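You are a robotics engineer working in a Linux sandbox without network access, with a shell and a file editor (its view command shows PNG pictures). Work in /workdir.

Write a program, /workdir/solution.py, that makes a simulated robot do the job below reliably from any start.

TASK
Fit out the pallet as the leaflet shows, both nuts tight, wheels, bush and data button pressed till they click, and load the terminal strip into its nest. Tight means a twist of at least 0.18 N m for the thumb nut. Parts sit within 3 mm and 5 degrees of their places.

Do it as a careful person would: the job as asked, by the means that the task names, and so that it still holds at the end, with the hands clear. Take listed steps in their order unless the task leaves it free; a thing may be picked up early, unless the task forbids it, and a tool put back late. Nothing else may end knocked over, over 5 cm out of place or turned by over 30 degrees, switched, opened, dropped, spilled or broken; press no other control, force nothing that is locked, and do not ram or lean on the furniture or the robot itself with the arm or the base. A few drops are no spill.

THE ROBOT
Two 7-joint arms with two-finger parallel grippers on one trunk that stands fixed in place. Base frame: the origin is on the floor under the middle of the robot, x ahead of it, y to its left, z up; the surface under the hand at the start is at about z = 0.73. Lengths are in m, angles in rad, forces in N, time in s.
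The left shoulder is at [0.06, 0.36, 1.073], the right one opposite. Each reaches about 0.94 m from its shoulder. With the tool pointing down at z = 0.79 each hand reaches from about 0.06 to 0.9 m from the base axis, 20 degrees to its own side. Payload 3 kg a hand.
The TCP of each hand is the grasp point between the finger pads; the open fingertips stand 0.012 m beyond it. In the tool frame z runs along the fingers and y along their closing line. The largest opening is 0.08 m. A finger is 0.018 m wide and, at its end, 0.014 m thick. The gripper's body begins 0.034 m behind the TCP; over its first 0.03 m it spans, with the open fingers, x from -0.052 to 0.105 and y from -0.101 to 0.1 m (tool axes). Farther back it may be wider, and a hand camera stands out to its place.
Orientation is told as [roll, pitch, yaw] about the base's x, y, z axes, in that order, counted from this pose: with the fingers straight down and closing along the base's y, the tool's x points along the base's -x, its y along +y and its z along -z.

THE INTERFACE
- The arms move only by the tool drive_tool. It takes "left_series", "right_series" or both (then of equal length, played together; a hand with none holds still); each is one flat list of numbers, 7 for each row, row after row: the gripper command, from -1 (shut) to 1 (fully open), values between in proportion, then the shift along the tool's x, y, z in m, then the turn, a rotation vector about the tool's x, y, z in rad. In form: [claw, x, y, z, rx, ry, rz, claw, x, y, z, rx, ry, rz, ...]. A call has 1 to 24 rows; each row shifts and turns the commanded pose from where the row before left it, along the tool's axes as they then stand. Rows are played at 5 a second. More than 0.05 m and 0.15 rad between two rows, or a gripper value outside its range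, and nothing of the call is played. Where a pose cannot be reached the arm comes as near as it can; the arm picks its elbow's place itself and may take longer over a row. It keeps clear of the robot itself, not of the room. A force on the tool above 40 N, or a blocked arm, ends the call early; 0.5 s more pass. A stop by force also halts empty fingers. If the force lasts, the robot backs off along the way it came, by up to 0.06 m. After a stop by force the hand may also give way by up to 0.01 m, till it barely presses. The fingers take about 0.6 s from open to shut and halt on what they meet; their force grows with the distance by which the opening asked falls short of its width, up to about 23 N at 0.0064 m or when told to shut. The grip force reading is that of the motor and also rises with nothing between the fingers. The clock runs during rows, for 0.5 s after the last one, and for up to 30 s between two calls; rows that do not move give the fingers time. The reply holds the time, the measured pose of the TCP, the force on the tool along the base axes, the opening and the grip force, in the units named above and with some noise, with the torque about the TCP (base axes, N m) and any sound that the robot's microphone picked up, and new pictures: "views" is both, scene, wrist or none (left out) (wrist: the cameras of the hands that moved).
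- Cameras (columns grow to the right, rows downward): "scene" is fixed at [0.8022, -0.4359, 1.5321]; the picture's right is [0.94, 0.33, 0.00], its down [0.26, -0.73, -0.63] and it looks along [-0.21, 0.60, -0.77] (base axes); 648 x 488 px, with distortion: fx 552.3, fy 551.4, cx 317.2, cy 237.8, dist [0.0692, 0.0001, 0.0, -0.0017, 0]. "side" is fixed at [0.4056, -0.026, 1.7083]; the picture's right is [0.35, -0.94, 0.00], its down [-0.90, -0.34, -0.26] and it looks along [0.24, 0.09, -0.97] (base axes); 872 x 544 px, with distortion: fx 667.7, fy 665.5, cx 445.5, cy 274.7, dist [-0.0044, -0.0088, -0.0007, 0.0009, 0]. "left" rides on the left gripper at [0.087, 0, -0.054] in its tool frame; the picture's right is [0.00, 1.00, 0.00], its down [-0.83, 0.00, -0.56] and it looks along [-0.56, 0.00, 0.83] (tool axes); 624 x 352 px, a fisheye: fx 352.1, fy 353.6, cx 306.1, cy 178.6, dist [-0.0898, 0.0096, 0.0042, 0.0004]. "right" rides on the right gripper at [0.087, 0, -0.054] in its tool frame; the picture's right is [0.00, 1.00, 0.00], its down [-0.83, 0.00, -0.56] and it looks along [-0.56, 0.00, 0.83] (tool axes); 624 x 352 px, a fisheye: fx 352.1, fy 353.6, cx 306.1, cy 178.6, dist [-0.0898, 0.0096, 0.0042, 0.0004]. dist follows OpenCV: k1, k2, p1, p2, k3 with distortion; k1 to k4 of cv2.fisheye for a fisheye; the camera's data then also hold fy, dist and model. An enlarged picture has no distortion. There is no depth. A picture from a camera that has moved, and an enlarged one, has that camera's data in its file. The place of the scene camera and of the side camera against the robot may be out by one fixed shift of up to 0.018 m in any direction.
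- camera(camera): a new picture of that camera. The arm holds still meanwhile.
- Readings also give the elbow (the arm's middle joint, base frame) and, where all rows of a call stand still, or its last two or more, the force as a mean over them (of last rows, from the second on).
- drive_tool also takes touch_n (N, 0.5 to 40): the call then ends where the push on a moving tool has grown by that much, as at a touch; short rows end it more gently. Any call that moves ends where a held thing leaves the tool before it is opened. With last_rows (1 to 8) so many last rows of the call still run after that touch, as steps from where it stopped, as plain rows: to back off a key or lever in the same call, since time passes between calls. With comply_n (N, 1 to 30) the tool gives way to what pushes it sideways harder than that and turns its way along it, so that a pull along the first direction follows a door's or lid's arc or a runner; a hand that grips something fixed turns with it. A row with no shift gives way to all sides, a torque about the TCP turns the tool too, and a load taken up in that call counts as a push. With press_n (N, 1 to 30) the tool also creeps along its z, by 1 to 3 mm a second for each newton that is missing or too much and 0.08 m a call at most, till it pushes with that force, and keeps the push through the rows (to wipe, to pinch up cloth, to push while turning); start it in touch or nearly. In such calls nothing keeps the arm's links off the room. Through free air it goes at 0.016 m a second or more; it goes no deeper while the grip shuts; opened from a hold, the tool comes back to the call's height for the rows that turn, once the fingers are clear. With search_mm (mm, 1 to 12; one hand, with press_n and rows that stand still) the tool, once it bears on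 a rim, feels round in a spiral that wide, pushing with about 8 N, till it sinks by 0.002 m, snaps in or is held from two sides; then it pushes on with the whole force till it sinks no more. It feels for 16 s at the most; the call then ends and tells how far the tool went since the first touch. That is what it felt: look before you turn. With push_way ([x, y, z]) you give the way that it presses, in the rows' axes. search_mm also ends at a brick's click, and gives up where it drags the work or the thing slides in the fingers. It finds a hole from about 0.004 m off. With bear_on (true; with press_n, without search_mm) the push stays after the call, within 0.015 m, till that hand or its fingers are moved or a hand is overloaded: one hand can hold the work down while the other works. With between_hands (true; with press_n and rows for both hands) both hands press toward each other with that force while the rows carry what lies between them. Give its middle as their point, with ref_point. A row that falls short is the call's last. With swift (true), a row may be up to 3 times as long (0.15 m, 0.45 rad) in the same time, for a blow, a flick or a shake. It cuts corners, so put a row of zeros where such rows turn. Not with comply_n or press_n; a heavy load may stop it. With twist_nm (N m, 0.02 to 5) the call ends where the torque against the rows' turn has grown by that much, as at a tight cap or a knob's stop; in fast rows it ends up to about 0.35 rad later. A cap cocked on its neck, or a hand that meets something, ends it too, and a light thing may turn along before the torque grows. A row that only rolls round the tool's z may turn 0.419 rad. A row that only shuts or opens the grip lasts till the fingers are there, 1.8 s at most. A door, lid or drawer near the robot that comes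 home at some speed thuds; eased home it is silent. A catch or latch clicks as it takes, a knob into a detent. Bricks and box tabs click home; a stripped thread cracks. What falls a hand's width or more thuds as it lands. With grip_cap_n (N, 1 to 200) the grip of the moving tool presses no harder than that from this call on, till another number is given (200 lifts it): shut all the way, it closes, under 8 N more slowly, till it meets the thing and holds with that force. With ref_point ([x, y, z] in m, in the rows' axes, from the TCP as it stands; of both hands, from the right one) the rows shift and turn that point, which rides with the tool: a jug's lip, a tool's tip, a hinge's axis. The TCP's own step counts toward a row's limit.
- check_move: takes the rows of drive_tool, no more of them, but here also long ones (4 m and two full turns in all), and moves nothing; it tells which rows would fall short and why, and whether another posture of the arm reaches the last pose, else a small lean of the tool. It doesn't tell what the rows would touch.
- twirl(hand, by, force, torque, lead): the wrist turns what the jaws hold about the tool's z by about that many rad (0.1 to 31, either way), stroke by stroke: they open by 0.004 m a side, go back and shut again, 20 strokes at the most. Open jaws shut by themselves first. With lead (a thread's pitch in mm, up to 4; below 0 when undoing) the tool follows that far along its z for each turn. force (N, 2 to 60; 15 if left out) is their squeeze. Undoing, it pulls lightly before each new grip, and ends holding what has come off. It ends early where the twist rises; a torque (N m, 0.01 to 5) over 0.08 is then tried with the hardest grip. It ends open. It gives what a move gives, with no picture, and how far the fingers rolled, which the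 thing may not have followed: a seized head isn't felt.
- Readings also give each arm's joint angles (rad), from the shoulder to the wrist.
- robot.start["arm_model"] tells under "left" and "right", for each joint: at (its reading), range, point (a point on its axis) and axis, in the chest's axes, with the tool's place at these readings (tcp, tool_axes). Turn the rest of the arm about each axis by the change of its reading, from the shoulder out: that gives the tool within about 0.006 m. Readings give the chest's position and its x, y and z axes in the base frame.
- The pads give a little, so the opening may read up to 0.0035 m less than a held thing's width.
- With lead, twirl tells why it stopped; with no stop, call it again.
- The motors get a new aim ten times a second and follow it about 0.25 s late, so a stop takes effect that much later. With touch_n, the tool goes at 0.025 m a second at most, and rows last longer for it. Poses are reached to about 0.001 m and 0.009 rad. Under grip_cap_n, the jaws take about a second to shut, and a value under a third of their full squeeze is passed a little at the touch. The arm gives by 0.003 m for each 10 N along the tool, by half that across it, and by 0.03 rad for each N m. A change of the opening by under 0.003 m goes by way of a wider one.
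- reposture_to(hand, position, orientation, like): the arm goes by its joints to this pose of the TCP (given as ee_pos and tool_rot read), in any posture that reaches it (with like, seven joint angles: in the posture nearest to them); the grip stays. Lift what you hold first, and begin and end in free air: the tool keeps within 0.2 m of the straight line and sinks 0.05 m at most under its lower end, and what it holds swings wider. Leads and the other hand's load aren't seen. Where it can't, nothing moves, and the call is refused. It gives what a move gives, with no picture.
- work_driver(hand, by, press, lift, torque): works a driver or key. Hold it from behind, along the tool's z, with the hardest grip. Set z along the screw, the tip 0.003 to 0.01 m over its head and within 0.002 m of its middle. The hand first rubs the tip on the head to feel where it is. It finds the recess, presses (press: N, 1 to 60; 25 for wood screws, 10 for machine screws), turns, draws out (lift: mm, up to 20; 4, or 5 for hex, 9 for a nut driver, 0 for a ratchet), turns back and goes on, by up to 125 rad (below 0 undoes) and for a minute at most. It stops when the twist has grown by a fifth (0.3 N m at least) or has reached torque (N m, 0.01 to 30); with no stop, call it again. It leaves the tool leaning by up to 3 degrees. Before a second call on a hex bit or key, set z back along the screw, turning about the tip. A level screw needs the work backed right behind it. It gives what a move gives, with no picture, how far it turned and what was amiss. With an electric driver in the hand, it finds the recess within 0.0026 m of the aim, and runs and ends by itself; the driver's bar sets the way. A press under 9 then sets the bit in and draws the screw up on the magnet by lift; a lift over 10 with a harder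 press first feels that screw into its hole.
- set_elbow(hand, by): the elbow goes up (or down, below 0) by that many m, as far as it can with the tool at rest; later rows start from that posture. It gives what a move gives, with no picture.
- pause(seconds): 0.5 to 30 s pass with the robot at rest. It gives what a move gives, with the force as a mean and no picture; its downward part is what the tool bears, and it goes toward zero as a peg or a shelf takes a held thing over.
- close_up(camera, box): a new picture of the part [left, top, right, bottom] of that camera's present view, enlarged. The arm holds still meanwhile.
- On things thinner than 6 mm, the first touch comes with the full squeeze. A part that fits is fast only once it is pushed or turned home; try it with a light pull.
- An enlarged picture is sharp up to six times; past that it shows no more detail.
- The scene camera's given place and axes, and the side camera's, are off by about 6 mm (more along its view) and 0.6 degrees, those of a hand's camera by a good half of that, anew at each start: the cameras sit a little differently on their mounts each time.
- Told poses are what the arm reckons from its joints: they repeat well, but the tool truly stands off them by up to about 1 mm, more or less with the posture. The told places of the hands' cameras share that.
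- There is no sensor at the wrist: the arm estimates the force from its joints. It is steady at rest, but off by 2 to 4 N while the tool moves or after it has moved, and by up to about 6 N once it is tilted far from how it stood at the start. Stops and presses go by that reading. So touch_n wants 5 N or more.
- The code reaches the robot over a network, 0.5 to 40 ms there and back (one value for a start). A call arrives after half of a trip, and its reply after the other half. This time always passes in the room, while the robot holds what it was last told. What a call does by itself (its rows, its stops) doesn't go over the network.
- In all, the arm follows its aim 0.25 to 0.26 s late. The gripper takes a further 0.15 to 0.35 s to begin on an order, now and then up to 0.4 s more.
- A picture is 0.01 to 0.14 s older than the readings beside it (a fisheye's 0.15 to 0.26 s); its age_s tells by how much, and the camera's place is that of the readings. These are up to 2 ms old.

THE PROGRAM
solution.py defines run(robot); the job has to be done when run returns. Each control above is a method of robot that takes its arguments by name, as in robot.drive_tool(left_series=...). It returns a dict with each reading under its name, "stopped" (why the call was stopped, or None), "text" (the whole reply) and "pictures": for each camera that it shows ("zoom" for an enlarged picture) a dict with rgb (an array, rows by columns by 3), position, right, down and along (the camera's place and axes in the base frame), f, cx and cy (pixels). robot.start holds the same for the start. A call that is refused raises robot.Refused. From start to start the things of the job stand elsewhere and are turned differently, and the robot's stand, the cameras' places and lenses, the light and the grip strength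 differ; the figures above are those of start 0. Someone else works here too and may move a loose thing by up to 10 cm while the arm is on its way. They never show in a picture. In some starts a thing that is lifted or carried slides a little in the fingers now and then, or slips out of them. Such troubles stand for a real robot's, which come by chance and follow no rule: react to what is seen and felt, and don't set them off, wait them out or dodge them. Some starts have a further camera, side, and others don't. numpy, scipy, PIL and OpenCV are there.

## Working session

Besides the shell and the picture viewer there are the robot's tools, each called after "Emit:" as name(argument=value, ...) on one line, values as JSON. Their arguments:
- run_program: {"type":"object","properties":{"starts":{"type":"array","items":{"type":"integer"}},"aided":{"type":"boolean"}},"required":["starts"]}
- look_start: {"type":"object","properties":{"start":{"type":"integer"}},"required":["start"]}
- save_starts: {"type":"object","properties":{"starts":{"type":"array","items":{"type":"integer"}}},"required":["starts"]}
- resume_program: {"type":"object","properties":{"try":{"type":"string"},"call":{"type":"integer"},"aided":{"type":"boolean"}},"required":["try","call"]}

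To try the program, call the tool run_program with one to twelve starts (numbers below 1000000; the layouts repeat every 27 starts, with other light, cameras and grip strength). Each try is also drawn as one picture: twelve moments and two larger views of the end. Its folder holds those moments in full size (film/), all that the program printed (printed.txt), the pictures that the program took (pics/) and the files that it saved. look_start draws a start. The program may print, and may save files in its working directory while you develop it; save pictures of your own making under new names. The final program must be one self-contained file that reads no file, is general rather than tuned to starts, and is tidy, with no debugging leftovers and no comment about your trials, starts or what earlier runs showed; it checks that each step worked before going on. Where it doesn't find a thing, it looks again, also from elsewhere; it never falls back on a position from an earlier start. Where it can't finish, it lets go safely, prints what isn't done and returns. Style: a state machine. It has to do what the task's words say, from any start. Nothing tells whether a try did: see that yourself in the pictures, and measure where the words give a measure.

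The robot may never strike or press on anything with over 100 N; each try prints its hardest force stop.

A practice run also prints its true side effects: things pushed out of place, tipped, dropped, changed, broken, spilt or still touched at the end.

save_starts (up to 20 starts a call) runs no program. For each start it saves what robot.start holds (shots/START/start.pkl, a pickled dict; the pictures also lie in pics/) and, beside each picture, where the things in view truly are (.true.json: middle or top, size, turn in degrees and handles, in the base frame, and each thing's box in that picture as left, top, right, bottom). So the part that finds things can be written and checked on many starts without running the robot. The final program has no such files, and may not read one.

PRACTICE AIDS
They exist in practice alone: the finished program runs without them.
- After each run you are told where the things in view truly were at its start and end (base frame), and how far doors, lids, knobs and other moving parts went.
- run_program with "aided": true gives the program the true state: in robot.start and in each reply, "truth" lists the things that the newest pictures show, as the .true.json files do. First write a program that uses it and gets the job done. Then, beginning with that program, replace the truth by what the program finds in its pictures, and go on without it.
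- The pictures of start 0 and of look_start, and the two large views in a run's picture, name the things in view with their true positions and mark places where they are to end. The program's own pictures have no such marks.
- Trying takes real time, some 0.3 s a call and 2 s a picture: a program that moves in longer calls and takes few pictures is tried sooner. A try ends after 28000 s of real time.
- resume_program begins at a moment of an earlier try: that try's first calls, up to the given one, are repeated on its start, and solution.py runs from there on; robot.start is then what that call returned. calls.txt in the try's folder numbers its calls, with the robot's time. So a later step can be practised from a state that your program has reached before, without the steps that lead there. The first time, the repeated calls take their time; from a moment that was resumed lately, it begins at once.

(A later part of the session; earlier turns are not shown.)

```bash
cd /workdir && cat src/h_job.py | head -420
```

```text
# ---------------------------------------------------------------- looking round the table

# Where a hand's camera looks over the board from: its place in the board's frame.
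FIRST_STATIONS = ((-0.21, 0.27, 0.36), (-0.21, 0, 0.36), (-0.21, -0.24, 0.36))
FURTHER_STATIONS = ((-0.2, -0.36, 0.27), (-0.2, -0.12, 0.27), (-0.2, 0.12, 0.27), (-0.2, 0.36, 0.27),
                    (-0.09, 0.3, 0.3), (-0.09, 0, 0.3), (-0.09, -0.3, 0.3))
SEARCH_ORDER = (NEST, STRIP, NUT, BUTTON, BUSH, WHEEL, FLAG, DOWEL)


def matched(kind, where, like):
    """Of all poses in which a part looks as it does in the first, the nearest to the second."""
    where = facing(kind, where, like[:3, 2])
    if kind.spins == ROUND:
        return pose(where[:3, 3], swing(like[:3, 2], where[:3, 2]) @ like[:3, :3])
    poses = spun(kind, [where])
    return poses[turn_between(poses, like).argmin()]


def misfit(kind, where, like):
    """How far, and by what angle, a part is from a pose."""
    change = difference(matched(kind, where, like), like)
    return np.linalg.norm(change[:3]), np.linalg.norm(change[3:])


def seen_standing(kind, where, view, sunk=0.3):
    """The part that the view shows standing in a hole near that pose, give or take so many mm in height."""
    start = view.best_shift(kind.shape, where, 4 * MM)
    return Part(kind, *fit(kind.shape, start, [view], (3, 3, sunk, 1.5, 1.5, 3), (2, 1.5, 1, 0.6, 0.4), prior=where))


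def look_again(arm, bench, part):
    """The part as the arm's camera now sees it near its known place."""
    def best():
        return max(guesses, key=lambda guess: guess[1])

    def consider(guess, handicap):
        guesses.append((guess[0], guess[1] - handicap))

    kind, ground = part.kind, bench.ground(other for other in bench.loose if other is not part)
    view = arm.close_up(part.pose[:3, 3], kind.radius + 12 * MM, bench.near_things(part))
    if bench.in_holder(part):
        return seen_standing(kind, levelled(part.pose), view)
    guesses = [settle(kind, part.pose, view, ground)]
    for start in [view.best_shift(kind.shape, part.pose, 6 * MM)] + ([crossed(part, view)] if part.view else []):
        consider(settle(kind, start, view, ground), 0.02)
    for start in flipped(kind, best()[0])[1:] if kind.large else ():
        consider(settle(kind, start, view, ground), 0.03)
    if best()[1] < 0.75:
        consider(identify(kind, part.pose, view, ground, thorough=True), 0.08)
    if best()[1] < 0.5:
        spot = Plan(view, part.pose[:3, 3], (kind.radius + 0.03,) * 2, MM).best_spot(kind)
        if spot is not None:
            consider(identify(kind, spot, view, ground, thorough=True), 0.08)
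    where, score = best()
    return Part(kind, righted(kind, where, part.pose[:3, 2]), score, view)


def search_holders(arm, bench, overview):
    for kind, where in bench.holders():
        known = any(distance(where, part.pose) < 0.01 for part in bench.loose)
        if not known and kind in bench.missing(or_suspect=True) and overview.shows(apply(where, kind.shape.skin)).all():
            found = seen_standing(kind, where, arm.close_up(where[:3, 3], kind.radius + 12 * MM, bench.near_things()))
            if found.score >= RECOGNISED:
                bench.enter(found)


def search_table(arm, bench, overview, everywhere):
    """Takes a close look at whatever has the colour and size of a part that is needed."""
    def in_range(where):
        return angle_between(overview.eye - where[:3, 3], UP) < 55 * DEG

    middle, half = (0.04, 0.22) if everywhere else (0.015, 0.185)
    plan = Plan(overview, apply(bench.board, [middle, 0.055, 6 * MM]), (half, 0.45), MM)
    known = [part for part in bench.loose if part.score > 0.8 or bench.in_holder(part)]
    plan.cover(HOLDERS, bench.board)
    plan.cover(LEAFLET, bench.leaflet @ pose(0.08 * everywhere * np.array([LEAFLET_DEPTH, 0, LEAFLET_HEIGHT]) * MM))
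    for part in known + bench.fitted():
        if part.kind is not NEST or not everywhere:
            plan.taken |= plan.outline(part.kind.shape, part.pose, 3 * MM)
    misleading = apply(inverse(bench.board), plan.points)[..., 0] < -TABLE_AHEAD * MM
    misleading |= plan.outline(PALLET, bench.pallet, 3 * MM) | plan.outline(LEAFLET, bench.leaflet, 8 * MM)
    for colour in PALE:
        plan.colours[colour] &= ~misleading
    plan.colours[DOWEL.colour] &= ~plan.outline(LABEL, bench.board, 5 * MM)
    ground = bench.ground(known)
    for kind in SEARCH_ORDER:
        unsure = len(bench.open_seats(kind)) - sum(part.kind is kind for part in known)
        if not unsure or kind in (DOWEL, FLAG) and not everywhere:
            continue
        spots = itertools.islice(filter(in_range, plan.spots(kind)), unsure + 2)
        if everywhere and kind.colour in PALE and in_range(bench.pallet):
            plate = arm.close_up(bench.pallet[:3, 3], 0.11, bench.fixed_things() + placed(known))
            spots = itertools.chain(stray_spots(plate, bench.pallet), spots)
        for spot in spots:
            view = arm.close_up(spot[:3, 3], kind.radius + 12 * MM, bench.fixed_things())
            found = Part(kind, *identify(kind, spot, view, ground, thorough=everywhere), view)
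            if found.score >= (PLAIN_RECOGNISED if kind is DOWEL else RECOGNISED):
                bench.enter(found)
                plan.taken |= plan.outline(kind.shape, found.pose, 3 * MM)
                unsure -= found.score > 0.8
            if not unsure or kind.large and found.score >= RECOGNISED:
                break


def measure_pallet(arm, bench, point, load=()):
    """Takes a wide picture round the point, and refines the pallet's pose by it. Returns the view."""
    view = arm.close_up(point, 0.11, [*placed(bench.fitted()), *load])
    level = level_at(bench.pallet, PLATE_TOP)
    unmoved = fit(PALLET, level, [view], (0.4, 0.4, 0.15, 0.05, 0.05, 0.2), (2, 1.5, 1, 0.6, 0.4))
    moved = fit(PALLET, level, [view], (3, 3, 0.6, 0.1, 0.1, 1.5), (4, 2.5, 1.5, 1, 0.6, 0.4))
    where, score = moved if moved[1] > unmoved[1] + 0.1 else unmoved
    if score > 0.4:
        bench.pallet = where
    elif not load:
        raise Mishap("the pallet is not where it was")
    return view


def measure_seated(view, bench, seat, lift=0):
    """The part that the view shows in a seat, or so many mm short of it."""
    view.screens = view.screens[:1] + bench.near_things(seat)
    start = raised(seat.on(bench.pallet), lift * MM)
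    return Part(seat.kind, *fit(seat.kind.shape, start, [view], (1, 1, 1.5, 2, 2, 2), (1.5, 1, 0.6, 0.4)))


def fell_into(view, bench, seat):
    """Whether the view shows a part in a seat that was left open."""
    parts = [(measure_seated(view, bench, seat, lift), lift) for lift in ((0, 2.5, 5) if seat.kind.clicks else (0,))]
    return any(sits_right(Part(part.kind, raised(part.pose, -lift * MM), part.score - 0.2), bench, seat) for part, lift in parts)


def sits_right(part, bench, seat):
    """Whether a part was seen clearly, and in its place; of a dowel in the nest there is little to see."""
    shift, angle = misfit(part.kind, part.pose, seat.on(bench.pallet))
    return part.score > (0.3 if part.kind is DOWEL else 0.45) and shift < 2.5 * MM and angle < 4.5 * DEG


def measure_held(arm, kind, held, pushed):
    """How a part sits in the fingers, in the tool's frame, given how it did; it may have swung or slid. None if unclear.
    A thin part's swing hardly shows, so it takes clear signs unless the part has been pushed against something."""
    tool, pad, thin = arm.pose, pose((0, 0, PAD_POINT * MM)), kind.width < 10
    view = arm.close_up((tool @ held)[:3, 3], kind.radius + 8 * MM)
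    slack, doubt = (1.5, 1.2, 0.5, 1, 1.5 if thin else 4, 1), thin * (0.05 if pushed else 0.16)
    guesses = []
    for angle, slide in itertools.product(range(-36, 37, 6), (0, 2.5, 5, -2.5)[:3 + (pushed or not thin)]):
        start = raised(tool @ pad @ pose(rotation=about_y(angle * DEG)) @ inverse(pad) @ held, -slide * MM)
        where, score = fit(kind.shape, start, [view], slack, (2.5, 1.8, 1.2, 0.7, 0.4), axes=tool[:3, :3])
        unlikeliness = abs(angle) / 400 + doubt * (angle != 0) + abs(slide) / 50 + distance(where, start) / (25 * MM)
        guesses.append((score - unlikeliness, score, where))
    _, score, where = max(guesses, key=lambda guess: guess[0])
    return inverse(tool) @ matched(kind, where, tool @ held) if score > 0.42 else None


# ---------------------------------------------------------------- the state machine

class State(Enum):
    FIND_KIT = auto()
    CALIBRATE = auto()
    SURVEY = auto()
    SEARCH = auto()
    CHOOSE = auto()
    PULL_PALLET = auto()
    APPROACH = auto()
    GRASP = auto()
    CARRY = auto()
    INSERT = auto()
    SET_DOWN = auto()
    DRAG = auto()
    CHECK = auto()
    PRESS = auto()
    TIGHTEN = auto()
    INSPECT = auto()
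    RECOVER = auto()
    GIVE_UP = auto()
    FINISH = auto()
    END = auto()


MOST_MISHAPS, MOST_CHOICES = 15, 100
BREAKDOWNS = (ArithmeticError, ValueError, IndexError, cv2.error)  # of a fit or a plan; they count as mishaps
NUT_RUN = 6  # mm that a nut goes down its stud till it is tight
NUT_GRIP_HEIGHT = 0.0327
NUT_OPENING = (NUT.width + 2 * RELEASE_PLAY) * MM
NUT_STEP = [0, 0, 0.1 * MM, 0, 0, math.pi / 8]
LEAST_HALF_TURNS, MOST_HALF_TURNS = 13, 18
NUT_SQUEEZE = 28  # N; the fingers slip round a nut at 0.0115 N m for each N, so at 0.22 N m even with a weak grip


def is_held(arm, width):
    return -3.6 < arm.opening / MM - width < 1.5


def fingers_slip(arm):
    """Turns on in small steps. The fingers rise and fall over the nut's lobes only if it stands up to their twist."""
    openings = []
    for _ in range(13):
        arm.play(arm.own_rows([[0, 0, 0, 0, 0, 5 * DEG]]))
        openings.append(arm.opening)
    middle = (max(openings) + min(openings)) / 2
    sides = [opening > middle for opening in openings if abs(opening - middle) > 0.08 * MM]
    return np.count_nonzero(np.diff(sides)) >= 3


class Job:
    """Each state is a method of the same name that does its step, checks it and returns the next state."""

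    def __init__(self, robot):
        self.robot = robot
        self.readings = dict(robot.start, clicks=0)
        self.arms = [Arm(robot, hand, self.readings) for hand in HANDS]
        self.bench = Bench()
        self.planner = Planner(self.arms, self.bench)
        self.calibrated = self.approved = False
        self.move = None  # the move under way
        self.held = None  # its part's pose in the tool's frame, while it is held
        self.tries = 0    # of the present step
        self.choices = 0  # of a move, so far
        self.mishaps = []

    def run(self):
        state = State.FIND_KIT
        while state is not State.END:
            try:
                state = getattr(self, state.name.lower())()
            except (Mishap, self.robot.Refused, *BREAKDOWNS) as trouble:
                print(f"{state.name}: {trouble}")
                self.mishaps.append(state)
                spare = MOST_MISHAPS + 2 - len(self.mishaps)
                state = State.RECOVER if spare > 0 else State.GIVE_UP if spare == 0 else State.END
        undone = [seat.kind.name for seat in self.bench.seats if not seat.done] or ["the last check"]
        print("The pallet is fitted out." if self.approved else "Not done: " + ", ".join(undone))

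    def fly(self, arm, goal, load=None):
        """Brings a hand over all things to the goal and to rest."""
        arm.unwind()
        arm.follow(route(arm, goal, self.bench.terrain(), load), self.bench.wall)

    def park(self, arm):
        if distance(arm.aim, arm.home) > 0.02:
            self.fly(arm, arm.home)

    def travel(self, arm, goal, load=None):
        """Brings one hand to the goal, with the other one out of its way."""
        for other in self.arms:
            if other is not arm:
                self.park(other)
        self.fly(arm, goal, load)

    def look_from(self, eye, side):
        """Puts the camera of the hand on that side at a place, or as far as it gets. Returns the arm and what it sees."""
        arm = self.arms[0 if side >= 0 else 1]
        arm.set_opening(0.08)
        goals = np.array([pose(eye - TOOL_DOWN @ arm.mount[:3, 3] - [back, 0, 0], TOOL_DOWN) for back in np.arange(0, 0.1, 0.01)])
        self.travel(arm, goals[np.argmax(arm.posture(goals)[0] > LEAST_SPARE_REACH)])
        return arm, arm.overview()

    def look_at_pallet(self, arm, turn_by):
        middle = self.bench.pallet[:3, 3]
        viewpoint = self.planner.viewpoint(arm, middle, 0.24, turn_by)
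        if viewpoint is None:
            raise Mishap(f"the {arm.hand} hand has no view of the pallet")
        arm.set_opening(0.08)
        self.travel(arm, viewpoint)
        return middle

    def close_looks(self):
        """Takes a camera round the pallet, if anything has been carried that may have fallen on it, then over the table."""
        for turn_by, arm in itertools.product((0, -1, 1), self.arms) if self.move else ():
            self.look_at_pallet(arm, turn_by)
            yield arm, arm.overview()
        for station in FURTHER_STATIONS:
            yield self.look_from(apply(self.bench.board, station), station[1])

    def find_kit(self):
        for eye in np.array([(0.5, 0.085, 1.14), (0.56, 0.085, 1.2), (0.5, -0.12, 1.2), (0.5, 0.28, 1.2)]):
            _, view = self.look_from(eye, eye[1])
            board = find_board(view)
            pallet = None if board is None else find_pallet(view, board)
            if pallet is not None:
                self.bench.board, self.bench.pallet, self.bench.leaflet = board, pallet, find_leaflet(view, board)
                return State.INSPECT if self.calibrated else State.CALIBRATE
        raise Mishap("the kit's board and the pallet are not to be seen")

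    def calibrate(self):
        for arm in reversed(self.arms):
            views = [arm.close_up(self.look_at_pallet(arm, turn_by), 0.11) for turn_by in (0, -1, 1)]
            start, _ = fit_level(PALLET, level_at(self.bench.pallet, PLATE_TOP), views[0], (10, 3), (12, 8, 5, 3))
            correction, pallet = calibrate(views, PALLET, start)
            if agreement(PALLET, pallet, views) < 0.5:
                raise Mishap(f"the {arm.hand} camera's pictures of the pallet do not agree")
            arm.correction, self.bench.pallet = correction, pallet
        self.calibrated = True
        return State.SURVEY

    def survey(self):
        bench = self.bench
        bench.loose = []
        for count, station in enumerate(FIRST_STATIONS, 1):
            arm, view = self.look_from(apply(bench.board, station), station[1])
            board = fit_level(BOARD, bench.board, view, (5, 0.5), (8, 5, 3, 2))[0]
            bench.board = nudged(bench.board, difference(board, bench.board) / count)
            bench.leaflet = fit_level(LEAFLET, bench.leaflet, view, (4, 0.5), (8, 5, 3))[0]
            search_holders(arm, bench, view)
            search_table(arm, bench, view, everywhere=False)
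        return State.SEARCH if bench.missing(or_suspect=True) else State.CHOOSE

    def search(self):
        """Looks from close by, and for parts that lie in any way, till all that is needed has been seen clearly."""
        bench = self.bench
        for arm, view in self.close_looks():
            search_holders(arm, bench, view)
            search_table(arm, bench, view, everywhere=True)
            if not bench.missing(or_suspect=True):
                break
        if bench.missing():
            raise Mishap("not found: " + ", ".join(kind.name for kind in bench.missing()))
        return State.CHOOSE

    def choose(self):
        bench, planner = self.bench, self.planner
        seat = next((seat for seat in bench.seats if not seat.done), None)
        if seat is None:
            return State.INSPECT
        if bench.unfinished():
            return State.TIGHTEN if bench.unfinished().kind is NUT else State.PRESS
        if not any(other.filled for other in bench.seats) and planner.pallet_pull(0.016):
            lane = [(PALLET, shifted(bench.pallet, [-planner.pallet_pull(0.024), 0, 0]))]
            in_lane = [part for part in bench.loose
                       if Terrain(lane).under(apply(part.pose, part.kind.shape.skin), 12).max() > BOARD_TOP]
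            if not in_lane:
                return State.PULL_PALLET
            moves = (planner.fetching(part, None, lane) or planner.freeing(part) for part in in_lane)
        else:
            pairs = planner.pairing(bench.parts(seat.kind), bench.open_seats(seat.kind))
            moves = (planner.fetching(part, seat) or planner.freeing(part) for part, seat in pairs)
        move = next(filter(None, moves), None)
        if move is None:
            bench.suspects += bench.parts(seat.kind)
            raise Mishap(f"there is no way to go on with the {seat.kind.name}")
        self.move = move
        self.choices += 1
        if self.choices > MOST_CHOICES:
            return State.FINISH
        return State.DRAG if isinstance(move, Drag) else State.APPROACH

    def pull_pallet(self):
        """Both hands lift the pallet by its front posts and bring it within easy reach."""
        bench, pull = self.bench, self.planner.pallet_pull(0.024)
        grips = [self.planner.post_grip(arm) for arm in self.arms]
        if any(grip is None for grip in grips):
            raise Mishap("the pallet's posts are out of reach")
        self.park(self.arms[1])
        for arm, grip in zip(self.arms, grips):
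            arm.set_opening(0.024)
            self.fly(arm, raised(grip, 0.03))
            if arm.feel_to(grip, 9):
                raise Mishap("a finger met something beside the pallet's post")
        for arm in self.arms:
            arm.work_fingers(0)
            if not 4 * MM < arm.opening < 10 * MM:
                raise Mishap("a hand missed the pallet's post")
        for shift, step in ((5 * MM * UP, 2 * MM), ([-pull, 0, 0], 5 * MM), (-5 * MM * UP, 2 * MM)):
            move_together(self.arms, shift, step)
        bench.pallet = shifted(bench.pallet, [-pull, 0, 0])
        for arm in self.arms:
            arm.work_fingers(0.018)
        move_together(self.arms, 0.05 * UP, 0.02)
        measure_pallet(self.arms[0], bench, self.look_at_pallet(self.arms[0], 0))
        return State.CHOOSE

    def approach(self):
        move = self.move
        arm, part = move.arm, move.part
        hover = raised(move.pick @ pose((0, 0, -0.025)), 0.025)
        arm.set_opening((move.grip.width + 2 * move.play) * MM)
        self.travel(arm, self.planner.lookout(arm, part, hover))
        seen = look_again(arm, self.bench, part)
        if seen.score < 0.45:
            self.bench.suspects.append(part)
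            raise Mishap(f"the {part.kind.name} is not where it was")
        shift, angle = misfit(part.kind, seen.pose, part.pose)
        move.pick = matched(part.kind, seen.pose, part.pose) @ inverse(part.pose) @ move.pick
        part.pose, part.view = seen.pose, seen.view
        if shift < 2.5 * MM and angle < 6 * DEG:
            if distance(arm.aim, hover) > 0.01:
                self.fly(arm, hover)
            return State.GRASP
        self.tries += 1
        if self.tries > 3:
            self.bench.suspects.append(part)
            raise Mishap(f"the looks at the {part.kind.name} do not agree")
        return State.CHOOSE

    def grasp(self):
        """Takes the part up. One that sits in a seat is tried with a light pull first, and left there if it is fast."""
        move = self.move
        arm, kind = move.arm, move.part.kind
        self.tries = self.readings["clicks"] = 0
        arm.move(raised(move.pick, 0.022), settle=2)
        if arm.feel_to(move.pick, 9):
            self.planner.failed.append(move.pick)
            raise Mishap(f"a finger met something beside the {kind.name}")
        arm.work_fingers(0)
        if not is_held(arm, move.grip.width):
            raise Mishap(f"the fingers missed the {kind.name}")
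        self.bench.loose.remove(move.part)
        self.bench.suspects = []
        self.held = shifted(inverse(move.grip.tool), (inverse(arm.pose) @ move.pick)[:3, 3] * [1, 0, 1])
        if move.part.seat and arm.feel_to(raised(arm.aim, 0.006), 9):
            move.part.seat.fill(clicked=True)
            self.let_go()
            return State.CHOOSE
        arm.move(raised(arm.aim, 0.016), step=0.004)
        return State.CARRY

    def carry(self):
        """Brings the part over its target, and sees how the two lie to each other."""
        move, bench = self.move, self.bench
```

```bash
cd /workdir && sed -n 420,660p src/h_job.py
```

```text
        move, bench = self.move, self.bench
        arm, kind = move.arm, move.part.kind
        skin = apply(self.held, kind.shape.skin)
        self.travel(arm, raised(move.target, (kind.travel + 12) * MM) @ inverse(self.held), skin)
        if not is_held(arm, move.grip.width):
            raise Mishap(f"the {kind.name} slipped out of the fingers")
        held = measure_held(arm, kind, self.held, pushed=self.tries > 0)
        if held is None and move.seat:
            raise Mishap(f"the {kind.name} has shifted in the fingers")
        self.held = self.held if held is None else held
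        move.target = matched(kind, self.measure_seat() if move.seat else move.target, arm.pose @ self.held)
        goal = move.target @ inverse(self.held)
        if turn_between(goal[None], arm.aim)[0] > 7 * DEG and not self.planner.allows(arm, goal, move.grip.width):
            raise Mishap(f"the {kind.name} has swung too far in the fingers")
        return State.INSERT if move.seat else State.SET_DOWN

    def measure_seat(self):
        """Where the held part has to go, by a look past it at the pallet or, for the strip, at the nest."""
        move, bench = self.move, self.bench
        load = [(move.part.kind.shape, move.arm.pose @ self.held)]
        view = measure_pallet(move.arm, bench, move.target[:3, 3], load)
        if move.part.kind is not STRIP:
            return move.seat.on(bench.pallet)
        seat = next(seat for seat in bench.seats if seat.kind is NEST)
        view.screens = view.screens[:1] + load + placed(bench.fitted(seat))
        nest, _ = fit(NEST.shape, seat.on(bench.pallet), [view], (0.7, 0.7, 0.2, 0.1, 0.1, 0.7), (1.2, 0.8, 0.5, 0.4))
        return nest @ inverse(seat.on(bench.pallet)) @ move.seat.on(bench.pallet)

    def insert(self):
        move = self.move
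        arm, kind = move.arm, move.part.kind
        goal = move.target @ inverse(self.held)

        def short():
            return (arm.pose[2, 3] - goal[2, 3]) / MM

        def home():
            return self.readings["clicks"] > 0 if kind.clicks else short() < 2

        def stuck():
            return short() < 0.55 * kind.travel and not home()

        arm.move(raised(goal, (kind.travel + 4) * MM), settle=2)
        arm.push_down(goal[2, 3], 6)
        if not home() and not stuck():
            arm.feel_for_hole()
        for force in (12, 20) if kind.clicks else (12,):
            if stuck():
                arm.push_down(goal[2, 3], force)
        if stuck() and not kind.clicks:
            arm.feel_for_hole()
        if home() or stuck() and kind.clicks:
            return self.leave_in_seat()
        arm.move(raised(arm.aim, (kind.travel + 5) * MM), step=0.005)
        self.tries += 1
        if self.tries > 2:
            self.planner.failed.append(move.target @ move.grip.tool)
            raise Mishap(f"the {kind.name} does not go home")
        return State.CARRY

    def leave_in_seat(self):
        seat = self.move.seat
        seat.fill(self.readings["clicks"] > 0)
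        self.tries = 0
        self.let_go()
        return State.PRESS if seat.kind.clicks and not seat.done else State.CHECK

    def let_go(self):
        arm = self.move.arm
        if distance(arm.aim, arm.pose) > 2 * MM:
            arm.move(arm.pose)
        arm.work_fingers((self.move.grip.width + 2 * RELEASE_PLAY) * MM)
        self.held = None
        arm.move(raised(arm.aim, 0.015), raised(arm.aim, 0.045), step=0.012, settle=3)

    def set_down(self):
        move = self.move
        arm, kind = move.arm, move.part.kind
        goal = move.target @ inverse(self.held)
        arm.move(raised(goal, 0.015))
        arm.push_down(goal[2, 3] - (0 if move.grip.firm else 6 * MM), 6)
        if self.bench.in_holder(Part(kind, move.target)) and arm.pose[2, 3] > goal[2, 3] + 3 * MM:
            arm.feel_for_hole()
        self.let_go()
        part = Part(kind, righted(kind, levelled(move.target), move.target[:3, 2]))
        self.bench.loose.append(part)
        seen = look_again(arm, self.bench, part)
        if seen.score < 0.45:
            raise Mishap(f"the {kind.name} did not stay where it was put")
        part.pose, part.view = seen.pose, seen.view
        return State.CHOOSE

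    def drag(self):
        """Slides a part that no grip gets at, bit by bit, till it catches on something or the fingertips lose it."""
        arm, start, shift = self.move.arm, self.move.start, self.move.shift
        arm.set_opening(0)
        self.travel(arm, raised(start, 0.02))
        self.planner.failed.append(start)
        if not arm.push_down(start[2, 3] - 6 * MM, 6):
            raise Mishap(f"the fingertips did not meet the {self.move.part.kind.name}")
        count = math.ceil(np.linalg.norm(shift) / (7 * MM))
        for _ in range(count):
            arm.play(arm.rows_to(shifted(arm.aim, shift / count), 2.5 * MM), press_n=7, push_way=arm.downward)
            if abs(arm.force @ unit(shift)) > 14 or arm.force[2] < 3:
                break
        arm.move(raised(arm.aim, 0.02), raised(arm.aim, 0.06), step=0.012, settle=2)
        return State.INSPECT

    def check(self):
        bench, seat = self.bench, self.move.seat
        view = measure_pallet(self.move.arm, bench, seat.on(bench.pallet)[:3, 3])
        if not sits_right(measure_seated(view, bench, seat), bench, seat):
            raise Mishap(f"the {seat.kind.name} does not show in its seat")
        return State.CHOOSE

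    def press(self):
        """Presses with the fingertips on a part that is in its seat but has not clicked.
        A wheel that is right down and still does not click is taken to be upside down."""
        seat = self.bench.unfinished()
        arm, goal = self.planner.pressing(seat)
        arm.set_opening(PRESS_OPENING * MM)
        self.travel(arm, raised(goal, 0.015))
        self.readings["clicks"] = 0
        for force in (12, 22):
            if not self.readings["clicks"]:
                arm.push_down(goal[2, 3], force)
        down = arm.pose[2, 3] < goal[2, 3] + 1.5 * MM
        arm.move(raised(goal, 0.04), step=0.012)
        seat.efforts += 1
        if down and seat.kind.ends_alike and not self.readings["clicks"]:
            seat.clear()
            self.bench.loose.append(Part(seat.kind, seat.on(self.bench.pallet) @ END_OVER_END, seat=seat))
        elif self.readings["clicks"] or down and seat.efforts > 1:
            seat.done = True
        else:
            raise Mishap(f"the {seat.kind.name} does not click")
        return State.CHOOSE

    def tighten(self):
        bench, seat = self.bench, self.bench.unfinished()
        point = apply(bench.pallet, [*np.array(seat.at) * MM, NUT_GRIP_HEIGHT])
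        arm = min(self.arms, key=lambda arm: np.linalg.norm(arm.shoulder - point))
        rotation = tool_rotation(arm.bearing(point) + arm.side * np.mean(arm.roll_range) + math.pi / 2)
        arm.set_opening(NUT_OPENING)
        self.travel(arm, raised(pose(point, rotation), 0.035))
        measure_pallet(arm, bench, point)
        start = pose(apply(bench.pallet, [*np.array(seat.at) * MM, NUT_GRIP_HEIGHT]), rotation)
        arm.move(raised(start, 0.02), settle=2)
        if arm.feel_to(start, 9):
            raise Mishap("a finger met something beside the thumb nut")
        slipped = any(self.half_turn(arm, start, seat) for _ in range(MOST_HALF_TURNS))
        arm.move(raised(start, 0.015), raised(start, 0.04), step=0.012, settle=3)
        nut = measure_seated(measure_pallet(arm, bench, point), bench, seat)
        if not sits_right(nut, bench, seat) or not slipped and nut.pose[2, 3] > seat.on(bench.pallet)[2, 3] + 0.4 * MM:
            raise Mishap("the thumb nut is not down on the nest")
        seat.done = True
        return State.CHOOSE

    @staticmethod
    def half_turn(arm, start, seat):
        """Grips the nut, turns it, lets go and turns back. Returns whether it has proved tight."""
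        seat.efforts += 1
        testing = seat.efforts >= LEAST_HALF_TURNS
        arm.set_opening(0)
        arm.play(arm.still(1) + arm.own_rows([NUT_STEP] * (5 if testing else 8)), grip_cap_n=NUT_SQUEEZE)
        seat.height = NUT.seated - NUT_RUN * min(seat.efforts / LEAST_HALF_TURNS, 1)
        gripped = is_held(arm, NUT.width)
        tight = gripped and testing and fingers_slip(arm)
        arm.set_opening(NUT_OPENING)
        arm.play(arm.still(1) + arm.rows_back(start))
        if not gripped:
            raise Mishap("the thumb nut is not in the fingers")
        return tight

    def inspect(self):
        """Looks the pallet over from several sides: the seat last worked on or, at the end, every seat.
        One that is empty from all sides is opened again, and an open one that its part has fallen into is filled."""
        bench = self.bench
        finished = all(seat.done for seat in bench.seats)
        last = self.move and self.move.seat
        doubtful = [seat for seat in bench.seats if seat.filled and (finished or seat is last or not seat.done)]
        for arm, turn_by in itertools.product(self.arms, (0, -1, 1)):
            view = measure_pallet(arm, bench, self.look_at_pallet(arm, turn_by))
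            doubtful = [seat for seat in doubtful if not sits_right(measure_seated(view, bench, seat), bench, seat)]
            if not doubtful:
                break
        for seat in bench.open_seats(self.move and self.move.part.kind):
            if fell_into(view, bench, seat):
                seat.fill(clicked=False)
        for seat in doubtful:
            seat.clear()
        self.approved = all(seat.done for seat in bench.seats)
        return State.FINISH if self.approved else State.SURVEY

    def recover(self):
        """Puts down what is still held, gets the hands clear, and takes stock."""
        self.planner.doubt += 0.5
        self.tries = 0
        if self.held is not None and self.move.seat and self.readings["clicks"]:
            return self.leave_in_seat()
        if self.held is not None and is_held(self.move.arm, self.move.grip.width):
            return self.put_aside()
        self.held = None
        for arm in self.arms:
            if arm.pose[2, 3] < PLATE_TOP + 0.06:
                arm.work_fingers(max(arm.opening + 6 * MM, (arm.claw + 1) * 0.04))
                arm.move(raised(arm.aim, 0.05), step=0.012, settle=2)
        if self.approved or len(self.mishaps) >= MOST_MISHAPS:
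            return State.FINISH
        return State.INSPECT if self.calibrated and self.mishaps[-1] is not State.INSPECT else State.FIND_KIT

    def put_aside(self):
        move, terrain = self.move, self.bench.terrain()
        move.grip = Grip(inverse(self.held), move.grip.width, firm=False)
        for spots in self.planner.stopovers(move.part, ()):
            cost, target = self.planner.placing(move.arm, move.part.kind, move.grip, terrain, spots, move.arm.aim)
            if np.isfinite(cost):
                break
        else:
            target = move.pick @ self.held
        move.target, move.seat = target, None
        return State.CARRY

    def give_up(self):
        """Lowers what is still held onto whatever is under it, and lets go only once it rests there."""
        if self.held is not None and self.move.arm.push_down(TABLE_TOP + 0.01, 6):
            self.let_go()
        return State.FINISH

    def finish(self):
        for arm in self.arms:
            self.park(arm)
        return State.END


def run(robot):
    Job(robot).run()
```

```bash
cd /workdir && cat src/d_arm.py
```

```text
# ---------------------------------------------------------------- the arms

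class Mishap(Exception):
    """A step did not work out; the state machine takes stock and goes on from there."""


WRIST_BEHIND, WRIST_ASIDE = 0.207, 0.088
UPPER_ARM, FOREARM = 0.327, 0.393
LONGEST_SHIFT, LONGEST_TURN, LONGEST_ROLL, MOST_ROWS = 0.045, 0.14, 0.4, 24
GIVE_PER_NEWTON, FULL_SQUEEZE = 0.3 * MM, 200
STAGE = 7                             # waypoints in one call
ELBOW_RADIUS, ELBOW_PLAY = 0.12, 0.025  # the elbow's housing, and the room to leave beside it
ELBOW_STRAY = 0.05                    # how far the elbow may be to one side of its highest place
SWIVEL_STEP, MOST_SWIVEL_STEPS = 0.2, 12


class Chain:
    """An arm's joints, which follow the tool by moving as little as they can."""

    def __init__(self, model, chest):
        self.points, self.axes = np.array(model["point"]) + chest, unit(np.array(model["axis"]))
        self.zero, self.limits = np.array(model["at"]), np.array(model["range"])
        self.tool = pose(model["tcp"] + chest, Rotation.from_matrix(np.transpose(model["tool_axes"])).as_matrix())

    def at(self, joints):
        """The tool's pose, the Jacobian, and the places of shoulder, elbow and wrist."""
        moved, points, axes = np.eye(4), np.zeros((7, 3)), np.zeros((7, 3))
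        for index, (point, axis, angle) in enumerate(zip(self.points, self.axes, joints - self.zero)):
            points[index], axes[index] = apply(moved, point), moved[:3, :3] @ axis
            moved = moved @ pose(point, turn(axis * angle)) @ pose(-point)
        tool = moved @ self.tool
        return tool, np.c_[np.cross(axes, tool[:3, 3] - points), axes].T, points[[0, 3, 4]]

    def toward(self, joints, goal):
        for share in (1 / 3, 1 / 2, 1, 1):
            tool, jacobian, _ = self.at(joints)
            damped = jacobian @ jacobian.T + 1e-5 * np.eye(6)
            joints = joints + share * jacobian.T @ np.linalg.solve(damped, difference(goal, tool))
        return joints

    def elbow_along(self, joints, waypoints):
        """The elbow's y at the start and at each waypoint, and how far it has strayed aside at the end."""
        places = np.array([self.at(each)[2] for each in itertools.accumulate(waypoints, self.toward, initial=joints)])
        shoulder, elbow, wrist = places[-1]
        return places[:, 1, 1], abs((elbow - shoulder) @ unit(np.cross(UP, wrist - shoulder)))

    def swivels(self, joints, sense):
        """Postures, one small step after the other, that leave the tool where it is."""
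        tool, jacobian, _ = self.at(joints)
        way = sense * np.linalg.svd(jacobian)[2][-1]
        for _ in range(MOST_SWIVEL_STEPS):
            free = np.linalg.svd(self.at(joints)[1])[2][-1]
            way = free * np.sign(free @ way)
            joints = self.toward(joints + SWIVEL_STEP * way, tool)
            if np.any((joints < self.limits[:, 0] + 0.25) | (joints > self.limits[:, 1] - 0.25)):
                return
            yield joints


class Arm:
    """One arm: where it stands, where it was told to go, what it reaches, and its camera."""

    def __init__(self, robot, hand, readings):
        self.robot, self.hand, self.readings = robot, hand, readings
        self.side = 1 if hand == "left" else -1
        self.chain = Chain(robot.start["arm_model"][hand], np.array(robot.start["chest position"]))
        self.shoulder, self.roll_range = self.chain.points[0], self.chain.limits[6]
        self.aim = self.pose
        self.claw = 1.0
        self.camera = View(robot.start["pictures"][hand])
        self.mount = inverse(self.pose) @ self.camera.told
        self.correction = np.eye(4)
        self.home = pose((0.42, 0.4 * self.side, 1.03), TOOL_DOWN)

    @property
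    def pose(self):
        rotation = Rotation.from_euler("xyz", self.readings[self.hand + "_tool_rot"]).as_matrix()
        return pose(self.readings[self.hand + "_ee_pos"], rotation @ TOOL_DOWN)

    @property
    def opening(self):
        return self.readings[self.hand + "_opening"]

    @property
    def force(self):
        return np.array(self.readings[self.hand + "_wrist_force"])

    @property
    def joints(self):
        return np.array(self.readings[self.hand + "_joint angles"])

    @property
    def downward(self):
        """The way down, in the tool's axes."""
        return (-self.aim[2, :3]).tolist()

    def posture(self, poses):
        """For tool poses, with the elbow up: the reach to spare, the last joint's angle and the wrist's place."""
        axis = poses[:, :3, 2]
        flange, elbow = poses[:, :3, 3] - WRIST_BEHIND * axis, self.shoulder
        for _ in range(3):
            aside = unit(square_to(elbow - flange, axis))
            wrist = flange + WRIST_ASIDE * aside
            span = np.linalg.norm(wrist - self.shoulder, axis=1, keepdims=True)
            along = np.minimum((UPPER_ARM ** 2 - FOREARM ** 2 + span ** 2) / (2 * span), UPPER_ARM)
            outward = (wrist - self.shoulder) / span
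            elbow = self.shoulder + along * outward + np.sqrt(UPPER_ARM ** 2 - along ** 2) * unit(square_to(UP, outward))
        inward = unit(square_to(self.shoulder - flange, UP))
        bent = ((unit(wrist - elbow) * axis).sum(1) < math.cos(20 * DEG)) & ((aside * inward).sum(1) > 0.3)
        roll = self.side * np.arctan2((aside * poses[:, :3, 1]).sum(1), (aside * poses[:, :3, 0]).sum(1))
        middle = np.mean(self.roll_range)
        return np.where(bent, UPPER_ARM + FOREARM - span[:, 0], -1), middle + wrap(roll - middle), wrist

    def bearing(self, point):
        return math.atan2(point[1] - self.shoulder[1], point[0] - self.shoulder[0])

    def way(self, goal, shares):
        """Poses on the straight way to the goal, turning the way round that the last joint allows.
        Midway the tool leans toward the shoulder if the wrist would otherwise come straight and bend over backward."""
        def poses(detour):
            inward = unit(np.cross(self.shoulder - steps[:, :3], UP))
            leans = steps[:, 3:6] + detour * DEG * np.sqrt(shares * (1 - shares) * 4)[:, None] * inward
            return np.array([pose(step[:3], turn(lean) @ tool_rotation(step[6])) for step, lean in zip(steps, leans)])

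        ends = []
        for end in (self.aim, goal):
            lean = swing(-UP, end[:3, 2])
            _, (roll,), (wrist,) = self.posture(end[None])
            about = self.bearing(wrist) + self.side * roll
            yaw = about + wrap(yaw_of(lean.T @ end[:3, :3] @ TOOL_DOWN) - about)
            ends.append(np.r_[end[:3, 3], turn_vector(lean), yaw])
        steps = ends[0] + np.outer(shares, ends[1] - ends[0])
        return min(map(poses, (0, 12, 24, 36)), key=lambda choice: (self.posture(choice)[0] < 0).sum())

    def note(self, reply):
        """Keeps the readings of a reply and counts the clicks heard."""
        self.readings.update({key: value for key, value in reply.items() if key.startswith(HANDS)})
        self.readings["clicks"] += len(re.findall(r"heard: .*(snap|click)", reply["text"]))
        return reply

    def set_opening(self, width):
        self.claw = float(np.clip(width / 0.04 - 1, -1, 1))

    def still(self, count):
        return [[self.claw] + [0.0] * 6] * count

    def rows_to(self, goal, step=LONGEST_SHIFT, turn_step=LONGEST_TURN):
        """Rows that take the commanded pose straight to the goal."""
        start, rows = self.aim, []
        change = difference(goal, start)
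        count = max(1, math.ceil(np.linalg.norm(change[:3]) / step), math.ceil(np.linalg.norm(change[3:]) / turn_step))
        for index in range(1, count + 1):
            local = inverse(self.aim) @ nudged(start, change * index / count)
            rows += self.own_rows([np.r_[local[:3, 3], turn_vector(local[:3, :3])]])
        return rows

    def rows_back(self, start):
        """Rows that undo a roll of up to half a turn about the tool's z, and end at the start."""
        angle = wrap(yaw_of(inverse(start) @ self.aim) - math.pi / 2) + math.pi / 2
        count = math.ceil(abs(angle) / LONGEST_ROLL + 1e-6)
        rows = self.own_rows([[0, 0, 0, 0, 0, -angle / count]] * count)
        return rows + self.rows_to(start)

    def own_rows(self, steps):
        """Rows for shifts and turns along the tool's own axes."""
        steps = np.round(steps, 4)
        for step in steps:
            self.aim = self.aim @ pose(step[:3], turn(step[3:]))
        return [[self.claw, *step] for step in steps.tolist()]

    def play(self, rows, **options):
        """Plays rows. Returns whether they were stopped as the options ask; any other stop is a mishap."""
        for first in range(0, len(rows), MOST_ROWS):
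            series = [number for row in rows[first:first + MOST_ROWS] for number in row]
            reply = self.note(self.robot.drive_tool(**{self.hand + "_series": series}, **options))
            stop = reply["stopped"] or ("out of reach" if "out of reach" in reply["text"] else None)
            if stop or "press_n" in options:
                self.aim = self.pose
            if stop and not (options and re.search("asked|sank|feel|felt|search", stop)):
                raise Mishap(f"the {self.hand} arm was {stop}")
            if stop:
                return True
        return False

    def move(self, *goals, step=LONGEST_SHIFT, settle=0):
        """Moves through free air, then rests for some rows."""
        self.play([row for goal in goals for row in self.rows_to(goal, step)] + self.still(settle))
        if settle:
            error = difference(self.pose, self.aim)
            self.aim = nudged(self.aim, error * (1 if np.linalg.norm(error[:3]) > 1.5 * MM else 0.3))

    def follow(self, waypoints, wall):
        """Goes a longer way and comes to rest; in stages, which are shorter where the elbow nears the wall's y."""
        limit = wall - ELBOW_RADIUS
        while waypoints:
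            self.place_elbow(waypoints[:STAGE], limit)
            ys, _ = self.chain.elbow_along(self.joints, waypoints[:STAGE])
            safe = (ys <= ys[0]) | (ys + 0.4 * (ys - ys[0]) < limit - ELBOW_PLAY / 3)
            count = np.cumprod(safe[1:]).sum()
            if not count:
                raise Mishap(f"the {self.hand} elbow has no room by the wall")
            self.move(*waypoints[:count], settle=3 if count == len(waypoints) else 0)
            waypoints = waypoints[count:]

    def place_elbow(self, waypoints, limit):
        """Swivels the elbow if, on that way, it would come near the limit of its y or stray to one side."""
        def cost(posture, play):
            ys, stray = chain.elbow_along(posture, waypoints)
            return stray + 20 * max(ys.max() + play - limit, 0)

        chain, joints = self.chain, self.joints
        if cost(joints, ELBOW_PLAY) < ELBOW_STRAY:
            return
        bound, choices = max(limit - ELBOW_PLAY, chain.at(joints)[2][1, 1]), [[joints]]
        for sense in (1, -1):
            steps = list(itertools.takewhile(lambda posture: chain.at(posture)[2][1, 1] < bound, chain.swivels(joints, sense)))
            choices += [[joints, *steps[:count + 1]] for count in range(len(steps))]
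        for posture in min(choices, key=lambda postures: cost(postures[-1], 1.5 * ELBOW_PLAY) + 0.004 * len(postures))[1:]:
            if np.abs(posture - self.joints).max() > 2 * SWIVEL_STEP or not self.reposture(self.aim, posture):
                break

    def reposture(self, goal, like):
        """Goes by the joints to the goal, in the posture nearest to that one. Returns whether there is such a way."""
        orientation = Rotation.from_matrix(goal[:3, :3] @ TOOL_DOWN).as_euler("xyz")
        try:
            reply = self.robot.reposture_to(hand=self.hand, position=goal[:3, 3].tolist(), orientation=orientation.tolist(),
                                            like=like.tolist())
        except self.robot.Refused:
            return False
        stop = self.note(reply)["stopped"]
        self.aim = self.pose if stop else goal
        if stop:
            raise Mishap(f"the {self.hand} arm was {stop}")
        return True

    def unwind(self):
        """Rises and takes up the first posture again, if the wrist is bent backward or a joint is at its end."""
        low, high = self.chain.limits.T
        if self.joints[5] > 0 and np.minimum(self.joints - low, high - self.joints)[[0, 1, 2, 4, 6]].min() > 0.1:
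            return
        with suppress(Mishap):
            self.move(raised(self.aim, max(self.home[2, 3] - 0.05 - self.aim[2, 3], 0)), settle=2)
        self.reposture(self.home, self.chain.zero)

    def feel_to(self, goal, force, step=0.004):
        """Moves to the goal unless something pushes back with that force first. Returns whether it did."""
        way = unit(difference(goal, self.aim)[:3])
        touched = self.play(self.rows_to(goal, step), touch_n=force)
        if touched:
            self.aim = shifted(goal, way * (way @ difference(self.pose, goal)[:3]))
        return touched

    def push_down(self, height, force):
        """Goes straight down to bear with that force on something expected at that height."""
        depth = max(self.aim[2, 3] - height, 0) + force * GIVE_PER_NEWTON + 2 * MM
        return self.feel_to(raised(self.aim, -depth), force, step=0.003)

    def feel_for_hole(self):
        """Bears down lightly and circles till what is held sinks in."""
        self.play(self.still(2), press_n=9, search_mm=3, push_way=self.downward)

    def work_fingers(self, width):
        self.set_opening(width)
        self.play(self.still(1), grip_cap_n=FULL_SQUEEZE)

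    def looking_at(self, point, reach, rotation):
        """The tool's pose, turned so, that has the point in the middle of the picture at that distance."""
        return pose(point - rotation @ apply(self.mount, [0, 0, reach]), rotation)

    def view_of(self, picture, screens=()):
        view = View(picture, self.correction)
        view.screens = [(hand_shape(self.opening), self.pose), *screens]
        return view

    def overview(self):
        return self.view_of(self.robot.camera(camera=self.hand)["pictures"][self.hand])

    def close_up(self, point, radius, screens=()):
        """An enlarged picture of a ball round the point, with the things that may hide some of it."""
        camera = self.camera
        local = apply(inverse(self.pose @ self.mount @ self.correction), [point])
        half = np.clip(radius / np.linalg.norm(local) * camera.focal[0], 52, camera.size[1] / 2)
        middle = np.clip(pixels_of(local, camera.focal, camera.centre, camera.lens)[0], half, camera.size - half)
        box = np.r_[middle - half, middle + half].round().astype(int).tolist()
        return self.view_of(self.robot.close_up(camera=self.hand, box=box)["pictures"]["zoom"], screens)


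def move_together(arms, shift, step):
    """Shifts both hands alike."""
    rows = {arm.hand + "_series": arm.rows_to(shifted(arm.aim, shift), step) + arm.still(1) for arm in arms}
    count = max(map(len, rows.values()))
    series = {key: sum(own + own[-1:] * (count - len(own)), []) for key, own in rows.items()}
    if arms[0].note(arms[0].robot.drive_tool(**series))["stopped"]:
        for arm in arms:
            arm.aim = arm.pose
        raise Mishap("the hands were stopped as they moved together")
```

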